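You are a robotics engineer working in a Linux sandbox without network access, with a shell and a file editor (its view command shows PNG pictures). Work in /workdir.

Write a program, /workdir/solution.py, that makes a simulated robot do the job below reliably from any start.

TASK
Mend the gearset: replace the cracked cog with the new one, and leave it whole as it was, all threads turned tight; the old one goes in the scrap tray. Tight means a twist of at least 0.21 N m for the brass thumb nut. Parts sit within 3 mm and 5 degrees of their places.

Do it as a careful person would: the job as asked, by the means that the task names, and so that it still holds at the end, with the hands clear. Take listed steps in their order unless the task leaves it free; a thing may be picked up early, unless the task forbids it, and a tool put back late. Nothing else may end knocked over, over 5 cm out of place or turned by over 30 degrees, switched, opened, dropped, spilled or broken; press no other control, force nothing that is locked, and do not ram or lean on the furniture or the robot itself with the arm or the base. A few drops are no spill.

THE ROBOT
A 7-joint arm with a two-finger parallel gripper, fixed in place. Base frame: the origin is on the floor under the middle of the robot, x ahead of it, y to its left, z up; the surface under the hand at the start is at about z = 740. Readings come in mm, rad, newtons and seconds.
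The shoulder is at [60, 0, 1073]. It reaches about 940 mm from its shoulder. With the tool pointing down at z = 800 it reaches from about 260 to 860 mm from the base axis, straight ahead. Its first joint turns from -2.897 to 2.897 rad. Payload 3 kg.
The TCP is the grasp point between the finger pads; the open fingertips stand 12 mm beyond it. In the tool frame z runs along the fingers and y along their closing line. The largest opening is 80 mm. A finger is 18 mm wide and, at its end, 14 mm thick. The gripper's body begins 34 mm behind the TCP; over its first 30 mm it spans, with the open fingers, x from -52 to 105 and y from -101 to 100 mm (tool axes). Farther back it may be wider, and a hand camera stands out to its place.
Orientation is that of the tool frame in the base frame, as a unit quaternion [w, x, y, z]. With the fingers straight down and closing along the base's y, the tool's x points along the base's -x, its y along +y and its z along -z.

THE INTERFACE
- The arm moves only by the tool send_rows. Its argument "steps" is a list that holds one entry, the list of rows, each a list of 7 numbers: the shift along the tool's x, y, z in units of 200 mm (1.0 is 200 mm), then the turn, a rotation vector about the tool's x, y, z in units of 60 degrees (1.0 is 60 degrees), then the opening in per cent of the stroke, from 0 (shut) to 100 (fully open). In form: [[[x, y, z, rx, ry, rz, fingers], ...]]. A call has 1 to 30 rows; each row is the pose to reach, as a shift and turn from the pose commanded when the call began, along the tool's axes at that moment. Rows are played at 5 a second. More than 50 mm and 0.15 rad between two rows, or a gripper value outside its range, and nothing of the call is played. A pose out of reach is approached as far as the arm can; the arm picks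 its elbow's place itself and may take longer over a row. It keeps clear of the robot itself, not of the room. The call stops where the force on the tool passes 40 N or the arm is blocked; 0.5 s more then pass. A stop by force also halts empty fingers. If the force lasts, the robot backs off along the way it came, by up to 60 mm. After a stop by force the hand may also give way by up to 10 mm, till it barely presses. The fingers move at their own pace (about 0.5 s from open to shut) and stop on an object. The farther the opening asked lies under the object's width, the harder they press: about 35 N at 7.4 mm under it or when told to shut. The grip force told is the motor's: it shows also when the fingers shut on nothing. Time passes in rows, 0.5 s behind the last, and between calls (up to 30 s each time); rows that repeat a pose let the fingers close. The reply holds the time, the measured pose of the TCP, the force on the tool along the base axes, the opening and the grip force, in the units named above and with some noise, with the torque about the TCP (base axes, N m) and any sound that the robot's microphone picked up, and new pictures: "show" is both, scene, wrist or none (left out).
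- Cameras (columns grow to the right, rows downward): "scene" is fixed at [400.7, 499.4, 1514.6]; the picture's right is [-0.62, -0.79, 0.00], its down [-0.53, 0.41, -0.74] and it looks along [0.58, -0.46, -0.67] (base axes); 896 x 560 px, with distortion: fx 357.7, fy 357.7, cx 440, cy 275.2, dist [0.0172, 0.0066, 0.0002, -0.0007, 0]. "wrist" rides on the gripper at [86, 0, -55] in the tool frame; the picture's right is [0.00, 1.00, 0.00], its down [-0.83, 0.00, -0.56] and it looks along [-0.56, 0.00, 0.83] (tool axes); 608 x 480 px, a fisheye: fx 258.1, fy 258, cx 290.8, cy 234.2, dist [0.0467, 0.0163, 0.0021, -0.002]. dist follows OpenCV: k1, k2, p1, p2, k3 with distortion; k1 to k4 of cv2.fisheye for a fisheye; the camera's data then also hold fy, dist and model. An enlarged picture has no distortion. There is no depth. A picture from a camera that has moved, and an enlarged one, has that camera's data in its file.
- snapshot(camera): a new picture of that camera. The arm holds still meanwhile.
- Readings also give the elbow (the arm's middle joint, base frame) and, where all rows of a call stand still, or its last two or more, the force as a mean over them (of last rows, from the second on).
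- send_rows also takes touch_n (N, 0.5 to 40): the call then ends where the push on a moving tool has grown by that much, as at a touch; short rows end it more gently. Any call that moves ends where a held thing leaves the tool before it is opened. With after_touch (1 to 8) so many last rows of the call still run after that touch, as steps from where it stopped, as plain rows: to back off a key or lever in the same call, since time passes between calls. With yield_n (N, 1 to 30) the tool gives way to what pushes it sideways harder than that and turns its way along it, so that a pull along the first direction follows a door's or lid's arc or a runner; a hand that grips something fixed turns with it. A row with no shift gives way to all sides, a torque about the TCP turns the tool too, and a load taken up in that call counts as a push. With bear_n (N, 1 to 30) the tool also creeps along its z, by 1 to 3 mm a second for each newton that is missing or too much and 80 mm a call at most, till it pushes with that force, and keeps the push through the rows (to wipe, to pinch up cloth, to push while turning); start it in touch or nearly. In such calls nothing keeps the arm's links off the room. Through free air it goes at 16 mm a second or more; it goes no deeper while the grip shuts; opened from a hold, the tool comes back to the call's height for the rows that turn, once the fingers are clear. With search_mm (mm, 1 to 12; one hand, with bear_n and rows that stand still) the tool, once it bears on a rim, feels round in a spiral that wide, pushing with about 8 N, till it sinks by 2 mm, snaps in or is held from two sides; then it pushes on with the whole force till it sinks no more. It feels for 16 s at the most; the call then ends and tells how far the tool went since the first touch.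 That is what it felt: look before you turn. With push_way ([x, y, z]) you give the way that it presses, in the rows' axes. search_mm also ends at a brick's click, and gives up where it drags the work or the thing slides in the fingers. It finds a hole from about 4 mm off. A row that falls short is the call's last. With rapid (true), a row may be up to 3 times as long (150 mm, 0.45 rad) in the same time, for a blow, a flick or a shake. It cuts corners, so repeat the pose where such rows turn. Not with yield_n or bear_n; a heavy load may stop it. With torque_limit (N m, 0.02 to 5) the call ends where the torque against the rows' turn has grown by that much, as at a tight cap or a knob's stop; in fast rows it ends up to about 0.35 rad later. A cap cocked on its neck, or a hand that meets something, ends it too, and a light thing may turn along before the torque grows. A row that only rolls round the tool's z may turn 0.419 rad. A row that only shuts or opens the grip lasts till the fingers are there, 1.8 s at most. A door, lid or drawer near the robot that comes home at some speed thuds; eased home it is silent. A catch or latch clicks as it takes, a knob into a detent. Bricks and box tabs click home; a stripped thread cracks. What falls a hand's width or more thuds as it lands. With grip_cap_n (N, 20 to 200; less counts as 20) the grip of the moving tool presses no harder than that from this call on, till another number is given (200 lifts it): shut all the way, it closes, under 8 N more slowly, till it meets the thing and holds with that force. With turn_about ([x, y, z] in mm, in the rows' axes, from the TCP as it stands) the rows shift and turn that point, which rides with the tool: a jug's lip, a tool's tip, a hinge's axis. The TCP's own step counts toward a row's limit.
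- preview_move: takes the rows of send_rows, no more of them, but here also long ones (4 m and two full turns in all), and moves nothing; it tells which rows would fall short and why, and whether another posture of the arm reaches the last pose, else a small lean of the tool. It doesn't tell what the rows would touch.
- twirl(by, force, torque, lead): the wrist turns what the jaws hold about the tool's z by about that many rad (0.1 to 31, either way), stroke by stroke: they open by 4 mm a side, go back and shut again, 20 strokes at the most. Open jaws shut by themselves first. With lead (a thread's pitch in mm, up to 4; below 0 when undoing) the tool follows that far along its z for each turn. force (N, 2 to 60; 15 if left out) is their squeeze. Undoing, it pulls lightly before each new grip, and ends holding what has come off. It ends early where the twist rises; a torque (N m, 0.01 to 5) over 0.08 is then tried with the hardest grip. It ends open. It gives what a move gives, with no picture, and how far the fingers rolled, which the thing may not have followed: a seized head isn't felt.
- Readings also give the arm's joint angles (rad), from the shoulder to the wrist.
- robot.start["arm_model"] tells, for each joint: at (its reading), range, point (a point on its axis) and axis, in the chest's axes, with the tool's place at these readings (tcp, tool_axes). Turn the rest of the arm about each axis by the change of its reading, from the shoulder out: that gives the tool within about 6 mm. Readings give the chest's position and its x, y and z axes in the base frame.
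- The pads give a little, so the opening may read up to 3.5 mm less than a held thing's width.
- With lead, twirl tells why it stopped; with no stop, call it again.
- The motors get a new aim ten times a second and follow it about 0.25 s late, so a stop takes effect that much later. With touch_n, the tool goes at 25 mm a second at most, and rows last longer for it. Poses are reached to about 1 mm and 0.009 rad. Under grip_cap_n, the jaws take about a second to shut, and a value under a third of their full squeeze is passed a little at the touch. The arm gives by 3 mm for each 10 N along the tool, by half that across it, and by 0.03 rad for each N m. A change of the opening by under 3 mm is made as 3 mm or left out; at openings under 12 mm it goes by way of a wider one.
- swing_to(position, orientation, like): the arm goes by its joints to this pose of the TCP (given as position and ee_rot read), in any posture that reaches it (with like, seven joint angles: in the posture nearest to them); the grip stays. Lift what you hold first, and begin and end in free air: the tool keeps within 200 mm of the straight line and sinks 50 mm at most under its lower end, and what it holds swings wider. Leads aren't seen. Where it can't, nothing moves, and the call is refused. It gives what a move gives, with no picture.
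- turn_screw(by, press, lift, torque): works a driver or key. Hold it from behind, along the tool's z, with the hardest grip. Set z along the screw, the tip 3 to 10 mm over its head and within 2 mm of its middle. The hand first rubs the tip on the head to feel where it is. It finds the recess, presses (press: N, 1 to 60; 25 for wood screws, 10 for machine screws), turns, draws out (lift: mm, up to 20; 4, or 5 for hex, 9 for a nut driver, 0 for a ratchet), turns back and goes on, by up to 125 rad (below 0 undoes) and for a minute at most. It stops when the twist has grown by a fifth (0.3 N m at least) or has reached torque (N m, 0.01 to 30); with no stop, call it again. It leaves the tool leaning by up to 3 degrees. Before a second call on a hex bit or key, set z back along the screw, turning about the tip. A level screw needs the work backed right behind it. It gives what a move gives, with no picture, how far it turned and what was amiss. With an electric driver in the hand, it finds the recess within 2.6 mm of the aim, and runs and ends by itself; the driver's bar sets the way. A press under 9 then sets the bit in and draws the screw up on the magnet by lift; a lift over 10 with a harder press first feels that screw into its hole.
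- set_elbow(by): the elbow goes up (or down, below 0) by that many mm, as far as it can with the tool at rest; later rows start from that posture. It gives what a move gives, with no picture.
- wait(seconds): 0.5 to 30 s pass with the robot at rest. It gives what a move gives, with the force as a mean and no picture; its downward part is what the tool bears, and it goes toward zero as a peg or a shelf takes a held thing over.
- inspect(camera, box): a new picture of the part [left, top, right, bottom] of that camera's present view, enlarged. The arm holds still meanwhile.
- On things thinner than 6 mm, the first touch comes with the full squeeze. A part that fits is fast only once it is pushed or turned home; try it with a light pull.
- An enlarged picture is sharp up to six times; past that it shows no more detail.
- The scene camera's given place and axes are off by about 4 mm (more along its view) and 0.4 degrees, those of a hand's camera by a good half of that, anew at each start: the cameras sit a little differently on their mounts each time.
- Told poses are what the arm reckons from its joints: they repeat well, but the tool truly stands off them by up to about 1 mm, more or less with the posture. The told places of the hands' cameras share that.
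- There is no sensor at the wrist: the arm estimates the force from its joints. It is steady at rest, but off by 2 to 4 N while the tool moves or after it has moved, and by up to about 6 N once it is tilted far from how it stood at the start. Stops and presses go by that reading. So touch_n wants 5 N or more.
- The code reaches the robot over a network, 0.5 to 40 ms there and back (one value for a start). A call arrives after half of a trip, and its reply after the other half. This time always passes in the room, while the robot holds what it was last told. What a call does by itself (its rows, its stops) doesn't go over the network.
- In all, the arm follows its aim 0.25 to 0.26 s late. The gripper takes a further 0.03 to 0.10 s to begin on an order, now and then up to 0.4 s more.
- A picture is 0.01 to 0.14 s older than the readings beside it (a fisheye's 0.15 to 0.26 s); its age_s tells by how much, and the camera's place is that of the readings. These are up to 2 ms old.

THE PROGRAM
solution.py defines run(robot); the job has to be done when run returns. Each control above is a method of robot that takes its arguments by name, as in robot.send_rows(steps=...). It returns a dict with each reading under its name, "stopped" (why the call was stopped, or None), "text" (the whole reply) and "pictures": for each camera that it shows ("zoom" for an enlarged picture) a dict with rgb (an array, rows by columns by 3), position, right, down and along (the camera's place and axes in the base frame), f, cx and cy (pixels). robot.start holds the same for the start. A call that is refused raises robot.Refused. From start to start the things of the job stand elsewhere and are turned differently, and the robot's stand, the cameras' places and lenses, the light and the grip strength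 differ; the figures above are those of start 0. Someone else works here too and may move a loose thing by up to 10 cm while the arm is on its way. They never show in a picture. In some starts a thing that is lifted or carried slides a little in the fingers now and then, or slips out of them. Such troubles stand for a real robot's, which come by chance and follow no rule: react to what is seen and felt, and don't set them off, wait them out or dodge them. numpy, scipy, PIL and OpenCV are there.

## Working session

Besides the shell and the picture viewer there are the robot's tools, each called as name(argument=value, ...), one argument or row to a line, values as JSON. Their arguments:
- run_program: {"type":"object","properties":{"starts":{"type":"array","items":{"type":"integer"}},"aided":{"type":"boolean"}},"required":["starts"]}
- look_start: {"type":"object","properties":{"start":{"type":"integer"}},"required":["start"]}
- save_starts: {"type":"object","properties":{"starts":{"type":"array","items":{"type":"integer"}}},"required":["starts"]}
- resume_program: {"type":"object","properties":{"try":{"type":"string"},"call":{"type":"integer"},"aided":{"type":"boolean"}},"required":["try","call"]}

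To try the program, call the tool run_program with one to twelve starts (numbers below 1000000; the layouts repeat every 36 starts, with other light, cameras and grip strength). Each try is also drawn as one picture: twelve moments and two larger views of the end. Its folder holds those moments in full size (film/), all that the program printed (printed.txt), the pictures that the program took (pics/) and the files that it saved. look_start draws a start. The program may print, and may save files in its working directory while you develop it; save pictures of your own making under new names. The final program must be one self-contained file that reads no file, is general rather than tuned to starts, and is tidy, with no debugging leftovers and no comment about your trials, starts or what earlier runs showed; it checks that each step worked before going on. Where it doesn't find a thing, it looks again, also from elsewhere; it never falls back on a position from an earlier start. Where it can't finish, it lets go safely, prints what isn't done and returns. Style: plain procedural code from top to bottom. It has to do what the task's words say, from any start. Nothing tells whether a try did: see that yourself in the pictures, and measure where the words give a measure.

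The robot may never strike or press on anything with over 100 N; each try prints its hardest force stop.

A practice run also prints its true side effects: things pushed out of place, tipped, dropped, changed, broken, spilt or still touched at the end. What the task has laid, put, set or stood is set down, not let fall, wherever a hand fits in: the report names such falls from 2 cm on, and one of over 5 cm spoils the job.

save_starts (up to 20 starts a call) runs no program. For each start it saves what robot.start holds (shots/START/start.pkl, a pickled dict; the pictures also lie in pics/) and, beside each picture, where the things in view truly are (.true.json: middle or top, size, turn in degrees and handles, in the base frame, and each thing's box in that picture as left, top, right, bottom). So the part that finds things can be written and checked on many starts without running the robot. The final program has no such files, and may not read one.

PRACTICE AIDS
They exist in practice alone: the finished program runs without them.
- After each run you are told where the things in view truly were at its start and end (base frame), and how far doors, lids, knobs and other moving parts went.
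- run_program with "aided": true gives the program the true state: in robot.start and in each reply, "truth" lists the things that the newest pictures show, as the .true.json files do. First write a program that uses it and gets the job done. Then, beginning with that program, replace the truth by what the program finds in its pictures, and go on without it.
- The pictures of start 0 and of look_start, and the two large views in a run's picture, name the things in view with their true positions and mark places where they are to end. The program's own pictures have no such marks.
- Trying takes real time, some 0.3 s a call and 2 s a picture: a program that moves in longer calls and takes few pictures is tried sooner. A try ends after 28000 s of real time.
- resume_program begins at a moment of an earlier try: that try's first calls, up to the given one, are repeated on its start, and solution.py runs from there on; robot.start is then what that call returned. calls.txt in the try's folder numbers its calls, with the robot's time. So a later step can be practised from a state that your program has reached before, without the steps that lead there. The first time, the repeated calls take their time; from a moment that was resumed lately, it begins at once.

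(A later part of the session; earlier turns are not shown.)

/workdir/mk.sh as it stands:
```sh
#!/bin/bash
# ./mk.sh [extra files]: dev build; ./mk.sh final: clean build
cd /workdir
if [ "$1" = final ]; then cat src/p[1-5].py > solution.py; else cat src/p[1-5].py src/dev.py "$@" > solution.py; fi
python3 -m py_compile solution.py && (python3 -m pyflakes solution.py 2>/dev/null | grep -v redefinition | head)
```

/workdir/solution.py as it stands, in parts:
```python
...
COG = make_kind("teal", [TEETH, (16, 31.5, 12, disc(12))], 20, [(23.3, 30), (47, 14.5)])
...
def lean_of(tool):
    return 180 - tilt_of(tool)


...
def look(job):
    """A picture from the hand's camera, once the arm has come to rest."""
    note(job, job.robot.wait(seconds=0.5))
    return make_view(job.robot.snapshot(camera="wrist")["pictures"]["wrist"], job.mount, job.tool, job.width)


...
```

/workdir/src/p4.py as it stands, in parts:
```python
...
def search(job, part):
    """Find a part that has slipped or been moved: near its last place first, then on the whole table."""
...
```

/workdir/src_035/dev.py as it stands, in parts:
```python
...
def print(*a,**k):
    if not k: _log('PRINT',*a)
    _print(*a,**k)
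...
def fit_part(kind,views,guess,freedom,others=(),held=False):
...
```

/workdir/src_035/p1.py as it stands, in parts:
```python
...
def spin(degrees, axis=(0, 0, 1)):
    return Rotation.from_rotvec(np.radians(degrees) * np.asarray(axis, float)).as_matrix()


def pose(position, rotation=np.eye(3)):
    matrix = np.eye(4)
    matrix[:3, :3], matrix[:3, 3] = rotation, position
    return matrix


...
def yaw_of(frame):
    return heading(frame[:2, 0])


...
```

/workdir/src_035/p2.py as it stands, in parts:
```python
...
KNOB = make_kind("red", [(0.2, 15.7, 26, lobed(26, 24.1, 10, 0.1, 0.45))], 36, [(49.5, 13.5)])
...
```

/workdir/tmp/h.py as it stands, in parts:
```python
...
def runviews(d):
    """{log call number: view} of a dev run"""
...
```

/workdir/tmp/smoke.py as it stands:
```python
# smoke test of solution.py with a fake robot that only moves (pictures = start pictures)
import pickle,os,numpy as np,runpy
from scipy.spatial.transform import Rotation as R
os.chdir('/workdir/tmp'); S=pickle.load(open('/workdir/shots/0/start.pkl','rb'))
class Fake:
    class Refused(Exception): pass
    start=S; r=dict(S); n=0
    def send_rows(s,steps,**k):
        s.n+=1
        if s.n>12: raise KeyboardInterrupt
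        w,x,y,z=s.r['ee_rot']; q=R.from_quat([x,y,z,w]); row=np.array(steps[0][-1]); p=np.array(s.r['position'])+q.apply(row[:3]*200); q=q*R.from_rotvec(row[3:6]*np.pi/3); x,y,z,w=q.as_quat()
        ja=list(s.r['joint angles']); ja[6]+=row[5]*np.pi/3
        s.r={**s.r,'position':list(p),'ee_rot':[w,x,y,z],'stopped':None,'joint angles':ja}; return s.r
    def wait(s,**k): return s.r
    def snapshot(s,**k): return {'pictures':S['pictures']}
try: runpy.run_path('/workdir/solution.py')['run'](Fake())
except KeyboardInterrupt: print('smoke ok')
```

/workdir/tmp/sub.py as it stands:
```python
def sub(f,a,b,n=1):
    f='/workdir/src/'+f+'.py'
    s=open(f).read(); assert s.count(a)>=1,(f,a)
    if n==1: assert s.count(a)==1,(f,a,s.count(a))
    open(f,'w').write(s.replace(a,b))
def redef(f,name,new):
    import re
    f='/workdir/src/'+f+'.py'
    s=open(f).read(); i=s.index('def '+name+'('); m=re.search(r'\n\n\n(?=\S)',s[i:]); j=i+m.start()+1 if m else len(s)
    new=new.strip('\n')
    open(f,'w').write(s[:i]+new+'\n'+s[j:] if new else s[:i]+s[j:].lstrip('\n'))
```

```bash
cd /workdir && cat > tmp/t23.py <<'EOF'
exec(open('/workdir/tmp/h.py').read())
w=lambda a:(a+18)%36-18
E={}
for d in sorted(glob.glob('/workdir/runs/02[34]_*')+glob.glob('/workdir/runs/03[39]_*')):
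    if not __import__('os').path.exists(d+'/log.txt'): continue
    L=open(d+'/log.txt').read().split('\n'); V,idx=runviews(d.split('/')[-1]); o=[]
    for k,l in enumerate(L):
        if 'fit KNOB/held' not in l or 'dyaw' not in l: continue
        n=int([x for x in L[:k] if x.startswith('#')][-1].split()[0][1:]); v=V(n)
        p=np.array(re.search(r'x1 \[([^\]]*)\]',l).group(1).split(),float); tilt=float(re.search(r'tilt(\d+)/',l).group(1))
        if tilt<177: continue
        yaw=float(re.search(r' yaw(\S+)',l).group(1)); e0=w(float(re.search(r'dyaw(\S+)',l).group(1)))
        q=pose(p,spin(yaw)@spin(180,(1,0,0))); g=v.tool@q
        r=[]
        for fr in ([0,0,8,0,0,4],[0,0,8,0,0,180],[1,1,8,0,0,180]):
            s,a=fit_part(KNOB,[v],g,fr,held=True); r.append(w(e0+yaw_of(s)-yaw_of(g))); E.setdefault(str(fr),[]).append(r[-1])
        E.setdefault('0',[]).append(e0); o.append(f"{e0:.1f}->{np.round(r,1)}")
    print(d[-12:],*o)
for k,e in E.items(): print(k,len(e),np.mean(e).round(2),np.std(e).round(2),np.abs(e).max().round(1))
EOF
timeout 550 python3 tmp/t23.py
```

```text
/023_start10 0.0->[0.3 0.5 0.2] 0.0->[-0.8 -1.  -0.5]
/023_start16 1.1->[0.5 0.4 0.5] 0.5->[-0.5 -0.8 -0.7]
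/023_start17 -0.6->[-0.3 -0.2 -0.3] 0.6->[0.8 0.9 0.3]
/023_start28 -0.6->[0.2 0.4 0.3] 0.8->[-0.6 -1.2 -0.8]
s/023_start3 5.9->[ 0.1 -1.3 -1.1] 0.6->[-0.1 -0.3 -0.2]
s/023_start8 -0.1->[-0.8 -1.  -0.7] -0.3->[-0.1 -0.  -0.1]
/024_start11 13.5->[ 1.  -2.2 -1.7] 0.6->[-0.7 -0.9 -0.7]
/024_start12 0.1->[ 0.1  0.1 -0.3] 1.1->[-0.1 -0.4 -0.1]
/024_start13 0.3->[-0.1 -0.3 -0.7] -0.2->[-1.1 -1.4 -0.4]
/024_start14 -0.3->[-0.2 -0.2  0.5] -0.2->[-0.6 -0.6 -0.3]
/024_start15 0.1->[0.8 0.7 1.2] 0.5->[0.6 0.6 0.5]
s/024_start2 -1.3->[-0.9 -0.7  0.1] 0.3->[-0.9 -1.3 -0.5]
s/024_start4 -1.0->[-0.   0.1  0.1] -0.5->[-0.9 -1.  -1.1]
/024_start44 0.2->[ 0.1  0.1 -0.1] -0.5->[-0.7 -0.7 -0.7]
s/024_start5 -0.1->[-0.7 -0.8 -0.5] 0.0->[-0.5 -0.7 -0.6]
/024_start52 0.4->[ 0.  -0.1  0.2] -0.2->[-1.1 -1.4 -0.1]
s/024_start6 0.6->[-0.  -0.1 -0.1] -0.2->[-0.4 -0.5 -0. ]
s/024_start7 -0.3->[-0.4 -0.4 -0. ] 0.5->[0.8 0.9 0.6]
033_start181 -0.3->[-0.6 -0.7 -0.5] -0.3->[-0.2 -0.2 -0.3]
033_start183 7.1->[ 1.6 -0.5  0.1] 0.2->[-0.8 -1.1  0.2]
033_start185 -0.7->[-0.7 -0.7 -0.5] 0.7->[0.6 0.6 0.7]
033_start187 0.7->[-0.  -0.1 -0.2] -0.8->[-1.1 -1.3 -0.7]
033_start188 -0.1->[-0.5 -0.6 -0. ] -0.5->[-0.1  0.   0.1]
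033_start191 -0.2->[0.3 0.4 0.4] -0.1->[0.8 1.  0.9]
033_start194 0.8->[0.9 0.9 0.5] -0.5->[-1.8 -2.4 -1.5]
033_start196 0.6->[-0.3 -0.5 -0.5] 0.1->[0.4 0.4 0.2]
033_start197 0.0->[-0.5 -0.7 -0.8]
033_start199 0.2->[0.2 0.2 0.3] 0.8->[0.4 0.3 0.4]
039_start182 0.7->[0.2 0.1 0.1] 0.0->[0.6 0.8 0.7]
039_start186 0.6->[0.3 0.2 0.2] 0.4->[0.4 0.4 0.3]
039_start191 -0.7->[-0.1  0.  -0. ] -4.5->[-0.4  0.5  0.4]
039_start199 0.0->[0.4 0.5 0.2] -0.1->[-0.3 -0.3 -0.4]
039_start203 0.9->[-0.4 -0.7 -0.3] -0.3->[-0.5 -0.6 -0.4]
039_start224 -10.2->[-1.8  0.2  0.5] 0.9->[ 0.1 -0.1  0.4]
039_start232 0.0->[0.5 0.7 0.1] -2.8->[-1.  -0.5  0.9]
039_start260 -0.3->[-0.2 -0.1  0.1] -0.4->[-0.3 -0.3 -0.2]
[0, 0, 8, 0, 0, 4] 71 -0.16 0.64 1.8
[0, 0, 8, 0, 0, 180] 71 -0.27 0.72 2.4
[1, 1, 8, 0, 0, 180] 71 -0.1 0.54 1.7
0 71 0.19 2.42 13.5
```

```bash
cd /workdir && cat > tmp/e.py <<'EOF'
exec(open('/workdir/tmp/sub.py').read())
redef('p4','check_grip','''
def check_grip(job):
    """Look how far the part that hangs in the fingers has slid down and, if its teeth or lobes matter,
    turned, and allow for that."""
    part = job.held
    if lean_of(job.in_hand) > 35:
        return
    view = look(job)
    seen, agreement = fit_part(part.kind, [view], part.pose, [0, 0, 8, 0, 0, 0], held=True)
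    if agreement > 0.75:
        if part.kind in (COG, KNOB):
            seen[:3, :3] = fit_part(part.kind, [view], seen, [1, 1, 8, 0, 0, 180], held=True)[0][:3, :3]
        part.pose, job.in_hand = seen, np.linalg.inv(job.tool) @ seen
''')
EOF
python3 tmp/e.py && ./mk.sh final && python3 tmp/smoke.py; awk 'length>120' solution.py; grep -n -A16 "^def check_grip" solution.py; grep -n -i -E "truth|log\.txt|open\(" solution.py; rm -rf src_040; cp -r src src_040; cp solution.py tmp/final_040.py
```

```text
smoke ok
1102:def check_grip(job):
1103-    """Look how far the part that hangs in the fingers has slid down and, if its teeth or lobes matter,
1104-    turned, and allow for that."""
1105-    part = job.held
1106-    if lean_of(job.in_hand) > 35:
1107-        return
1108-    view = look(job)
1109-    seen, agreement = fit_part(part.kind, [view], part.pose, [0, 0, 8, 0, 0, 0], held=True)
1110-    if agreement > 0.75:
1111-        if part.kind in (COG, KNOB):
1112-            seen[:3, :3] = fit_part(part.kind, [view], seen, [1, 1, 8, 0, 0, 180], held=True)[0][:3, :3]
1113-        part.pose, job.in_hand = seen, np.linalg.inv(job.tool) @ seen
1114-
1115-
1116-def lift(job, by):
1117-    goal = raised(job.state, by)
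1118-    if play(job, between(job.state, goal, 6, 3))["stopped"] and job.state[2] < goal[2] - 6:
```

run_program(
  starts=[300,303,306,309,312,315,318,321,324,327,330,333],
  aided=false,
)

```text
start 300: the program ran to its end; ended at 976 s after 230 calls; force stops 0; side effects: none; picture: runs/040_start300/film.png
truly, at the start (base frame, mm): ring gear middle [417.0, 622.0, 762.0], turned -45.0 degrees; sun gear middle [417.0, 622.0, 792.0], turned -45.0 degrees; cog middle [179.0, 697.0, 756.0], turned 25.0 degrees; cog middle [460.0, 611.0, 770.0], turned -15.0 degrees; cog middle [406.0, 665.0, 770.0], turned 105.0 degrees; clear guard middle [417.0, 622.0, 801.0], turned -45.0 degrees; brass thumb nut middle [344.0, 696.0, 803.0], turned -45.0 degrees; brass thumb nut middle [491.0, 549.0, 803.0], turned -45.0 degrees; red hand knob middle [417.0, 622.0, 823.0], turned -45.0 degrees; cracked cog middle [386.0, 591.0, 770.0], turned -135.0 degrees; scrap tray top [728.0, 437.0, 744.0], turned -78.0 degrees
truly, at the end (base frame, mm): ring gear middle [417.0, 622.0, 762.0], turned -45.0 degrees; sun gear middle [418.0, 622.0, 792.0], turned -44.0 degrees; cog middle [386.0, 591.0, 770.0], turned 65.0 degrees; cog middle [460.0, 611.0, 770.0], turned -15.0 degrees; cog middle [406.0, 665.0, 770.0], turned 105.0 degrees; clear guard middle [418.0, 622.0, 801.0], turned -45.0 degrees; brass thumb nut middle [344.0, 696.0, 803.0], turned 20.0 degrees; brass thumb nut middle [491.0, 549.0, 803.0], turned 174.0 degrees; red hand knob middle [418.0, 622.0, 823.0], turned -45.0 degrees; cracked cog middle [729.0, 436.0, 760.0], turned 143.0 degrees; scrap tray top [728.0, 437.0, 744.0], turned -78.0 degrees; leaflet middle [561.0, 781.0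, 873.0], turned -45.0 degrees
The gearset is mended and the cracked cog is in the scrap tray.

start 303: the program ran to its end; ended at 972 s after 238 calls; force stops 0; side effects: none; picture: runs/040_start303/film.png
truly, at the start (base frame, mm): ring gear middle [685.0, 245.0, 762.0], turned -90.0 degrees; sun gear middle [685.0, 245.0, 792.0], turned -90.0 degrees; cog middle [486.0, 536.0, 756.0], turned -101.0 degrees; cog middle [707.0, 207.0, 770.0], turned -60.0 degrees; cog middle [707.0, 283.0, 770.0], turned 60.0 degrees; clear guard middle [685.0, 245.0, 801.0], turned -90.0 degrees; brass thumb nut middle [685.0, 349.0, 803.0], turned -90.0 degrees; brass thumb nut middle [685.0, 141.0, 803.0], turned -90.0 degrees; red hand knob middle [685.0, 245.0, 823.0], turned -90.0 degrees; cracked cog middle [641.0, 245.0, 770.0], turned 180.0 degrees; scrap tray top [881.0, -59.0, 744.0], turned -75.0 degrees
truly, at the end (base frame, mm): ring gear middle [685.0, 245.0, 762.0], turned -90.0 degrees; sun gear middle [686.0, 245.0, 792.0], turned -89.0 degrees; cog middle [641.0, 245.0, 770.0], turned 40.0 degrees; cog middle [707.0, 207.0, 770.0], turned -61.0 degrees; cog middle [707.0, 283.0, 770.0], turned 60.0 degrees; clear guard middle [686.0, 245.0, 801.0], turned -90.0 degrees; brass thumb nut middle [685.0, 349.0, 803.0], turned -49.0 degrees; brass thumb nut middle [685.0, 141.0, 803.0], turned -30.0 degrees; red hand knob middle [686.0, 245.0, 823.0], turned -90.0 degrees; cracked cog middle [875.0, -46.0, 760.0], turned -1.0 degrees; scrap tray top [881.0, -59.0, 744.0], turned -75.0 degrees; leaflet middle [897.0, 319.0, 873.0], turned -93.0 degrees
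The gearset is mended and the cracked cog is in the scrap tray.

start 306: the program ran to its end; ended at 1044 s after 268 calls; force stops 0; side effects: none; picture: runs/040_start306/film.png
truly, at the start (base frame, mm): ring gear middle [685.0, 245.0, 762.0], turned -90.0 degrees; sun gear middle [685.0, 245.0, 792.0], turned -90.0 degrees; cog middle [725.0, 462.0, 756.0], turned 74.0 degrees; cog middle [707.0, 207.0, 770.0], turned -60.0 degrees; cog middle [707.0, 283.0, 770.0], turned 60.0 degrees; clear guard middle [685.0, 245.0, 801.0], turned -90.0 degrees; brass thumb nut middle [685.0, 349.0, 803.0], turned -90.0 degrees; brass thumb nut middle [685.0, 141.0, 803.0], turned -90.0 degrees; red hand knob middle [685.0, 245.0, 823.0], turned -90.0 degrees; cracked cog middle [641.0, 245.0, 770.0], turned -180.0 degrees; scrap tray top [817.0, -44.0, 744.0], turned -97.0 degrees
truly, at the end (base frame, mm): ring gear middle [685.0, 245.0, 762.0], turned -90.0 degrees; sun gear middle [685.0, 245.0, 793.0], turned -90.0 degrees; cog middle [641.0, 245.0, 770.0], turned 61.0 degrees; cog middle [707.0, 207.0, 770.0], turned -60.0 degrees; cog middle [707.0, 283.0, 770.0], turned 60.0 degrees; clear guard middle [686.0, 246.0, 801.0], turned -90.0 degrees; brass thumb nut middle [685.0, 349.0, 803.0], turned -52.0 degrees; brass thumb nut middle [685.0, 141.0, 803.0], turned 153.0 degrees; red hand knob middle [685.0, 245.0, 823.0], turned -89.0 degrees; cracked cog middle [818.0, -44.0, 760.0], turned 127.0 degrees; scrap tray top [817.0, -44.0, 744.0], turned -97.0 degrees; leaflet middle [915.0, 297.0, 873.0], turned -95.0 degrees
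Again: the cracked cog left the fingers.
The gearset is mended and the cracked cog is in the scrap tray.

start 309: the program ran to its end; ended at 961 s after 233 calls; force stops 0; side effects: none; picture: runs/040_start309/film.png
truly, at the start (base frame, mm): ring gear middle [735.0, 195.0, 762.0], turned -90.0 degrees; sun gear middle [735.0, 195.0, 792.0], turned -90.0 degrees; cog middle [591.0, 371.0, 756.0], turned -41.0 degrees; cog middle [757.0, 157.0, 770.0], turned -60.0 degrees; cog middle [757.0, 233.0, 770.0], turned 60.0 degrees; clear guard middle [735.0, 195.0, 801.0], turned -90.0 degrees; brass thumb nut middle [735.0, 299.0, 803.0], turned -90.0 degrees; brass thumb nut middle [735.0, 91.0, 803.0], turned -90.0 degrees; red hand knob middle [735.0, 195.0, 823.0], turned -90.0 degrees; cracked cog middle [691.0, 195.0, 770.0], turned 180.0 degrees; scrap tray top [879.0, -108.0, 744.0], turned -64.0 degrees
truly, at the end (base frame, mm): ring gear middle [735.0, 195.0, 762.0], turned -90.0 degrees; sun gear middle [735.0, 195.0, 792.0], turned -91.0 degrees; cog middle [691.0, 195.0, 770.0], turned -41.0 degrees; cog middle [757.0, 157.0, 770.0], turned -60.0 degrees; cog middle [757.0, 233.0, 770.0], turned 60.0 degrees; clear guard middle [736.0, 196.0, 801.0], turned -90.0 degrees; brass thumb nut middle [735.0, 299.0, 803.0], turned -55.0 degrees; brass thumb nut middle [735.0, 91.0, 803.0], turned -57.0 degrees; red hand knob middle [735.0, 195.0, 823.0], turned -90.0 degrees; cracked cog middle [863.0, -99.0, 760.0], turned 162.0 degrees; scrap tray top [879.0, -108.0, 744.0], turned -64.0 degrees; leaflet middle [963.0, 231.0, 873.0], turned -85.0 degrees
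The gearset is mended and the cracked cog is in the scrap tray.

start 312: the program ran to its end; ended at 1007 s after 233 calls; force stops 0; side effects: none; picture: runs/040_start312/film.png
truly, at the start (base frame, mm): ring gear middle [453.0, 587.0, 762.0], turned -45.0 degrees; sun gear middle [453.0, 587.0, 792.0], turned -45.0 degrees; cog middle [267.0, 697.0, 756.0], turned 97.0 degrees; cog middle [495.0, 576.0, 770.0], turned -15.0 degrees; cog middle [441.0, 629.0, 770.0], turned 105.0 degrees; clear guard middle [453.0, 587.0, 801.0], turned -45.0 degrees; brass thumb nut middle [379.0, 660.0, 803.0], turned -45.0 degrees; brass thumb nut middle [526.0, 513.0, 803.0], turned -45.0 degrees; red hand knob middle [453.0, 587.0, 823.0], turned -45.0 degrees; cracked cog middle [421.0, 556.0, 770.0], turned -135.0 degrees; scrap tray top [630.0, 335.0, 744.0], turned -15.0 degrees
truly, at the end (base frame, mm): ring gear middle [453.0, 587.0, 762.0], turned -45.0 degrees; sun gear middle [453.0, 587.0, 792.0], turned -45.0 degrees; cog middle [422.0, 556.0, 770.0], turned 85.0 degrees; cog middle [495.0, 576.0, 770.0], turned -15.0 degrees; cog middle [441.0, 629.0, 770.0], turned 105.0 degrees; clear guard middle [454.0, 587.0, 801.0], turned -45.0 degrees; brass thumb nut middle [379.0, 660.0, 803.0], turned -12.0 degrees; brass thumb nut middle [526.0, 513.0, 803.0], turned 20.0 degrees; red hand knob middle [453.0, 587.0, 823.0], turned -46.0 degrees; cracked cog middle [631.0, 336.0, 760.0], turned -134.0 degrees; scrap tray top [630.0, 335.0, 744.0], turned -15.0 degrees; leaflet middle [630.0, 739.0, 873.0], turned -41.0 degrees
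The gearset is mended and the cracked cog is in the scrap tray.

start 315: the program ran to its end; ended at 1061 s after 264 calls; force stops 0; side effects: none; picture: runs/040_start315/film.png
truly, at the start (base frame, mm): ring gear middle [346.0, 693.0, 762.0], turned -45.0 degrees; sun gear middle [346.0, 693.0, 792.0], turned -45.0 degrees; cog middle [167.0, 803.0, 756.0], turned -5.0 degrees; cog middle [389.0, 682.0, 770.0], turned -15.0 degrees; cog middle [335.0, 735.0, 770.0], turned 105.0 degrees; clear guard middle [346.0, 693.0, 801.0], turned -45.0 degrees; brass thumb nut middle [273.0, 767.0, 803.0], turned -45.0 degrees; brass thumb nut middle [420.0, 619.0, 803.0], turned -45.0 degrees; red hand knob middle [346.0, 693.0, 823.0], turned -45.0 degrees; cracked cog middle [315.0, 662.0, 770.0], turned -135.0 degrees; scrap tray top [565.0, 502.0, 744.0], turned -50.0 degrees
truly, at the end (base frame, mm): ring gear middle [347.0, 693.0, 762.0], turned -45.0 degrees; sun gear middle [347.0, 693.0, 792.0], turned -46.0 degrees; cog middle [315.0, 662.0, 770.0], turned -55.0 degrees; cog middle [389.0, 682.0, 770.0], turned -15.0 degrees; cog middle [335.0, 736.0, 770.0], turned 105.0 degrees; clear guard middle [347.0, 694.0, 801.0], turned -45.0 degrees; brass thumb nut middle [273.0, 767.0, 803.0], turned 140.0 degrees; brass thumb nut middle [420.0, 619.0, 803.0], turned -39.0 degrees; red hand knob middle [347.0, 693.0, 823.0], turned -45.0 degrees; cracked cog middle [564.0, 502.0, 760.0], turned 175.0 degrees; scrap tray top [565.0, 502.0, 744.0], turned -50.0 degrees; leaflet middle [446.0, 910.0, 873.0], turned -48.0 degrees; scrap tray middle [565.0, 502.0, 755.0], turned -50.0 degrees
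The gearset is mended and the cracked cog is in the scrap tray.

start 318: the program ran to its end; ended at 979 s after 230 calls; force stops 0; side effects: none; picture: runs/040_start318/film.png
truly, at the start (base frame, mm): ring gear middle [685.0, 245.0, 762.0], turned -90.0 degrees; sun gear middle [685.0, 245.0, 792.0], turned -90.0 degrees; cog middle [700.0, 450.0, 756.0], turned 73.0 degrees; cog middle [707.0, 207.0, 770.0], turned -60.0 degrees; cog middle [707.0, 283.0, 770.0], turned 60.0 degrees; clear guard middle [685.0, 245.0, 801.0], turned -90.0 degrees; brass thumb nut middle [685.0, 349.0, 803.0], turned -90.0 degrees; brass thumb nut middle [685.0, 141.0, 803.0], turned -90.0 degrees; red hand knob middle [685.0, 245.0, 823.0], turned -90.0 degrees; cracked cog middle [641.0, 245.0, 770.0], turned -180.0 degrees; scrap tray top [780.0, 5.0, 744.0], turned -108.0 degrees
truly, at the end (base frame, mm): ring gear middle [685.0, 245.0, 762.0], turned -90.0 degrees; sun gear middle [685.0, 245.0, 793.0], turned -89.0 degrees; cog middle [641.0, 245.0, 770.0], turned 59.0 degrees; cog middle [707.0, 207.0, 770.0], turned -60.0 degrees; cog middle [707.0, 283.0, 770.0], turned 60.0 degrees; clear guard middle [685.0, 246.0, 801.0], turned -90.0 degrees; brass thumb nut middle [685.0, 349.0, 803.0], turned -22.0 degrees; brass thumb nut middle [685.0, 141.0, 803.0], turned 155.0 degrees; red hand knob middle [685.0, 245.0, 823.0], turned -91.0 degrees; cracked cog middle [782.0, 6.0, 760.0], turned -174.0 degrees; scrap tray top [780.0, 5.0, 744.0], turned -108.0 degrees; leaflet middle [907.0, 317.0, 873.0], turned -86.0 degrees; scrap tray middle [780.0, 5.0, 755.0], turned -108.0 degrees
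The gearset is mended and the cracked cog is in the scrap tray.

start 321: the program ran to its end; ended at 954 s after 231 calls; force stops 0; side effects: none; picture: runs/040_start321/film.png
truly, at the start (base frame, mm): ring gear middle [635.0, 95.0, 762.0], turned -90.0 degrees; sun gear middle [635.0, 95.0, 792.0], turned -90.0 degrees; cog middle [518.0, 245.0, 756.0], turned 171.0 degrees; cog middle [657.0, 57.0, 770.0], turned -60.0 degrees; cog middle [657.0, 133.0, 770.0], turned 60.0 degrees; clear guard middle [635.0, 95.0, 801.0], turned -90.0 degrees; brass thumb nut middle [635.0, 199.0, 803.0], turned -90.0 degrees; brass thumb nut middle [635.0, -9.0, 803.0], turned -90.0 degrees; red hand knob middle [635.0, 95.0, 823.0], turned -90.0 degrees; cracked cog middle [591.0, 95.0, 770.0], turned 180.0 degrees; scrap tray top [641.0, -274.0, 744.0], turned -111.0 degrees
truly, at the end (base frame, mm): ring gear middle [635.0, 95.0, 762.0], turned -90.0 degrees; sun gear middle [635.0, 94.0, 793.0], turned -91.0 degrees; cog middle [591.0, 95.0, 770.0], turned -161.0 degrees; cog middle [657.0, 57.0, 770.0], turned -60.0 degrees; cog middle [657.0, 133.0, 770.0], turned 60.0 degrees; clear guard middle [636.0, 94.0, 801.0], turned -90.0 degrees; brass thumb nut middle [635.0, 199.0, 803.0], turned -25.0 degrees; brass thumb nut middle [635.0, -9.0, 803.0], turned -55.0 degrees; red hand knob middle [635.0, 94.0, 823.0], turned -92.0 degrees; cracked cog middle [643.0, -275.0, 760.0], turned 125.0 degrees; scrap tray top [641.0, -274.0, 744.0], turned -111.0 degrees; leaflet middle [883.0, 103.0, 873.0], turned -93.0 degrees
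The gearset is mended and the cracked cog is in the scrap tray.

start 324: the program ran to its end; ended at 1085 s after 284 calls; force stops 0; side effects: none; picture: runs/040_start324/film.png
truly, at the start (base frame, mm): ring gear middle [635.0, 95.0, 762.0], turned -90.0 degrees; sun gear middle [635.0, 95.0, 792.0], turned -90.0 degrees; cog middle [440.0, 138.0, 756.0], turned -131.0 degrees; cog middle [657.0, 57.0, 770.0], turned -60.0 degrees; cog middle [657.0, 133.0, 770.0], turned 60.0 degrees; clear guard middle [635.0, 95.0, 801.0], turned -90.0 degrees; brass thumb nut middle [635.0, 199.0, 803.0], turned -90.0 degrees; brass thumb nut middle [635.0, -9.0, 803.0], turned -90.0 degrees; red hand knob middle [635.0, 95.0, 823.0], turned -90.0 degrees; cracked cog middle [591.0, 95.0, 770.0], turned -180.0 degrees; scrap tray top [642.0, -260.0, 744.0], turned -73.0 degrees
truly, at the end (base frame, mm): ring gear middle [635.0, 95.0, 762.0], turned -90.0 degrees; sun gear middle [635.0, 95.0, 792.0], turned -91.0 degrees; cog middle [591.0, 95.0, 770.0], turned -139.0 degrees; cog middle [657.0, 57.0, 770.0], turned -60.0 degrees; cog middle [657.0, 133.0, 770.0], turned 60.0 degrees; clear guard middle [636.0, 95.0, 801.0], turned -90.0 degrees; brass thumb nut middle [635.0, 199.0, 803.0], turned -50.0 degrees; brass thumb nut middle [635.0, -9.0, 803.0], turned -53.0 degrees; red hand knob middle [635.0, 95.0, 823.0], turned -89.0 degrees; cracked cog middle [643.0, -261.0, 760.0], turned 55.0 degrees; scrap tray top [642.0, -260.0, 744.0], turned -73.0 degrees; leaflet middle [858.0, 73.0, 873.0], turned -91.0 degrees
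Again: the new cog left the fingers.
Again: the nut left the fingers.
The gearset is mended and the cracked cog is in the scrap tray.

start 327: the program ran to its end; ended at 966 s after 233 calls; force stops 0; side effects: none; picture: runs/040_start327/film.png
truly, at the start (base frame, mm): ring gear middle [685.0, 145.0, 762.0], turned -90.0 degrees; sun gear middle [685.0, 145.0, 792.0], turned -90.0 degrees; cog middle [696.0, 428.0, 756.0], turned -77.0 degrees; cog middle [707.0, 107.0, 770.0], turned -60.0 degrees; cog middle [707.0, 183.0, 770.0], turned 60.0 degrees; clear guard middle [685.0, 145.0, 801.0], turned -90.0 degrees; brass thumb nut middle [685.0, 249.0, 803.0], turned -90.0 degrees; brass thumb nut middle [685.0, 41.0, 803.0], turned -90.0 degrees; red hand knob middle [685.0, 145.0, 823.0], turned -90.0 degrees; cracked cog middle [641.0, 145.0, 770.0], turned 180.0 degrees; scrap tray top [735.0, -130.0, 744.0], turned -121.0 degrees
truly, at the end (base frame, mm): ring gear middle [685.0, 145.0, 762.0], turned -90.0 degrees; sun gear middle [685.0, 144.0, 792.0], turned -90.0 degrees; cog middle [641.0, 145.0, 770.0], turned -99.0 degrees; cog middle [707.0, 107.0, 770.0], turned -60.0 degrees; cog middle [707.0, 183.0, 770.0], turned 60.0 degrees; clear guard middle [686.0, 144.0, 801.0], turned -90.0 degrees; brass thumb nut middle [685.0, 249.0, 803.0], turned -55.0 degrees; brass thumb nut middle [685.0, 41.0, 803.0], turned -50.0 degrees; red hand knob middle [685.0, 144.0, 823.0], turned -89.0 degrees; cracked cog middle [736.0, -132.0, 760.0], turned 174.0 degrees; scrap tray top [735.0, -130.0, 744.0], turned -121.0 degrees; leaflet middle [919.0, 195.0, 873.0], turned -95.0 degrees; scrap tray middle [735.0, -130.0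, 755.0], turned -121.0 degrees
The gearset is mended and the cracked cog is in the scrap tray.

start 330: the program ran to its end; ended at 941 s after 231 calls; force stops 0; side effects: none; picture: runs/040_start330/film.png
truly, at the start (base frame, mm): ring gear middle [685.0, 95.0, 762.0], turned -90.0 degrees; sun gear middle [685.0, 95.0, 792.0], turned -90.0 degrees; cog middle [703.0, 404.0, 756.0], turned 15.0 degrees; cog middle [707.0, 57.0, 770.0], turned -60.0 degrees; cog middle [707.0, 133.0, 770.0], turned 60.0 degrees; clear guard middle [685.0, 95.0, 801.0], turned -90.0 degrees; brass thumb nut middle [685.0, 199.0, 803.0], turned -90.0 degrees; brass thumb nut middle [685.0, -9.0, 803.0], turned -90.0 degrees; red hand knob middle [685.0, 95.0, 823.0], turned -90.0 degrees; cracked cog middle [641.0, 95.0, 770.0], turned -180.0 degrees; scrap tray top [771.0, -197.0, 744.0], turned -116.0 degrees
truly, at the end (base frame, mm): ring gear middle [685.0, 95.0, 762.0], turned -90.0 degrees; sun gear middle [685.0, 95.0, 792.0], turned -89.0 degrees; cog middle [641.0, 95.0, 770.0], turned 60.0 degrees; cog middle [707.0, 57.0, 770.0], turned -60.0 degrees; cog middle [707.0, 133.0, 770.0], turned 60.0 degrees; clear guard middle [685.0, 96.0, 801.0], turned -90.0 degrees; brass thumb nut middle [685.0, 199.0, 803.0], turned -173.0 degrees; brass thumb nut middle [685.0, -9.0, 803.0], turned -25.0 degrees; red hand knob middle [685.0, 95.0, 823.0], turned -90.0 degrees; cracked cog middle [772.0, -196.0, 760.0], turned 120.0 degrees; scrap tray top [771.0, -197.0, 744.0], turned -116.0 degrees; leaflet middle [940.0, 132.0, 873.0], turned -89.0 degrees
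The gearset is mended and the cracked cog is in the scrap tray.

start 333: the program ran to its end; ended at 1014 s after 239 calls; force stops 0; side effects: none; picture: runs/040_start333/film.png
truly, at the start (base frame, mm): ring gear middle [346.0, 693.0, 762.0], turned -45.0 degrees; sun gear middle [346.0, 693.0, 792.0], turned -45.0 degrees; cog middle [21.0, 662.0, 756.0], turned 160.0 degrees; cog middle [389.0, 682.0, 770.0], turned -15.0 degrees; cog middle [335.0, 736.0, 770.0], turned 105.0 degrees; clear guard middle [346.0, 693.0, 801.0], turned -45.0 degrees; brass thumb nut middle [273.0, 767.0, 803.0], turned -45.0 degrees; brass thumb nut middle [420.0, 620.0, 803.0], turned -45.0 degrees; red hand knob middle [346.0, 693.0, 823.0], turned -45.0 degrees; cracked cog middle [315.0, 662.0, 770.0], turned -135.0 degrees; scrap tray top [672.0, 566.0, 744.0], turned -43.0 degrees
truly, at the end (base frame, mm): ring gear middle [346.0, 693.0, 762.0], turned -45.0 degrees; sun gear middle [347.0, 693.0, 792.0], turned -45.0 degrees; cog middle [316.0, 662.0, 770.0], turned -75.0 degrees; cog middle [389.0, 682.0, 770.0], turned -15.0 degrees; cog middle [335.0, 736.0, 770.0], turned 105.0 degrees; clear guard middle [347.0, 693.0, 801.0], turned -45.0 degrees; brass thumb nut middle [273.0, 767.0, 803.0], turned -12.0 degrees; brass thumb nut middle [420.0, 620.0, 803.0], turned -14.0 degrees; red hand knob middle [347.0, 693.0, 823.0], turned -46.0 degrees; cracked cog middle [657.0, 570.0, 760.0], turned 54.0 degrees; scrap tray top [672.0, 566.0, 744.0], turned -43.0 degrees; leaflet middle [499.0, 834.0, 873.0], turned -47.0 degrees
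The gearset is mended and the cracked cog is in the scrap tray.
```

View /workdir/runs/040_start324/film.png

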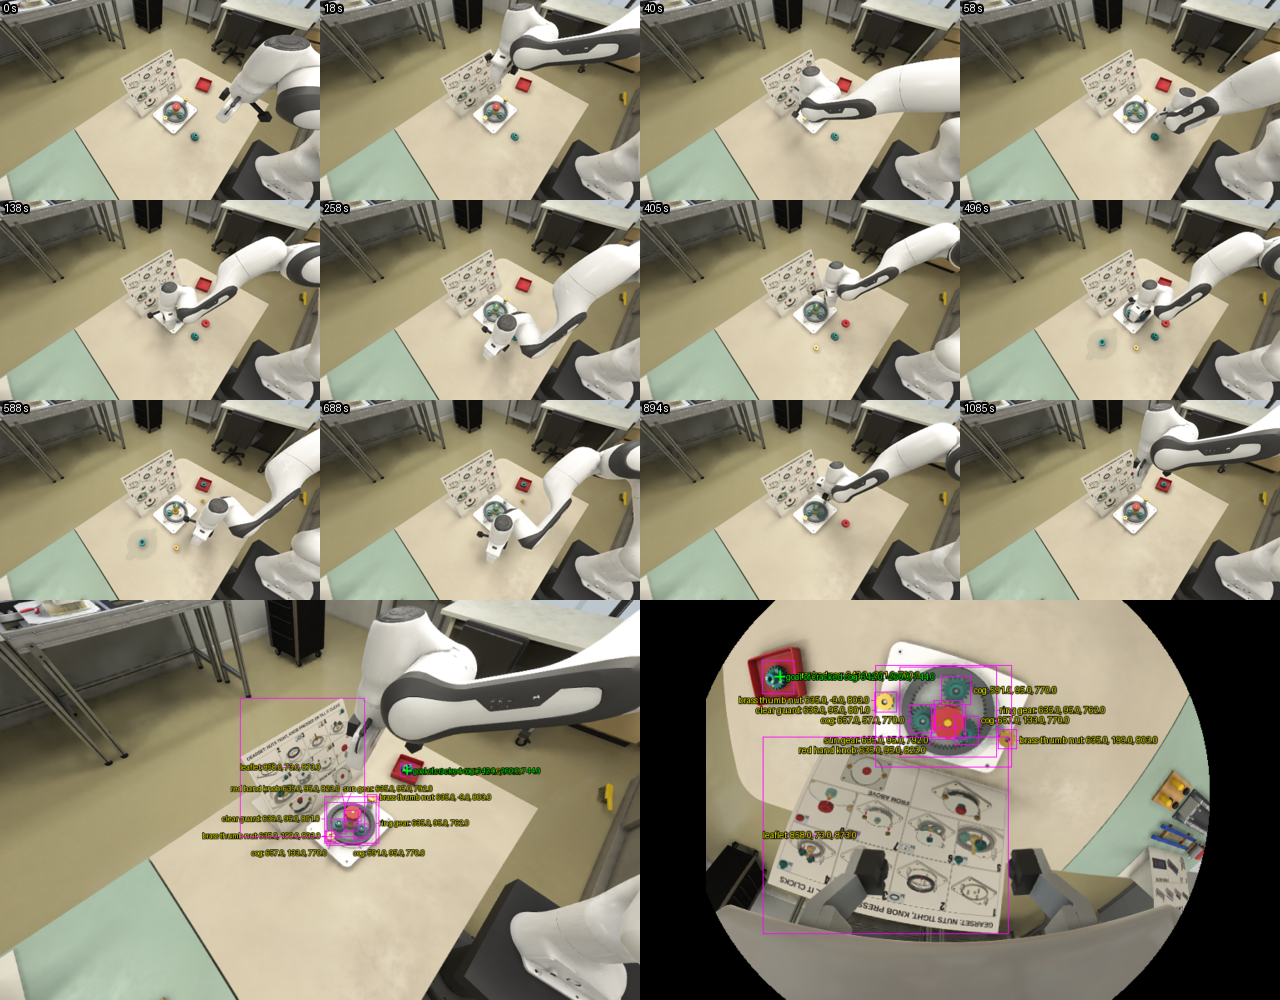

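```bash
cd /workdir; cat runs/040_start324/printed.txt; head -5 runs/040_start324/calls.txt; wc -l runs/040_start324/calls.txt
```

```text
Again: the new cog left the fingers.
Again: the nut left the fingers.
The gearset is mended and the cracked cog is in the scrap tray.
1 1.1 s send_rows
2 3.2 s send_rows
3 4.2 s wait
4 4.2 s snapshot
5 5.2 s send_rows
284 runs/040_start324/calls.txt
```

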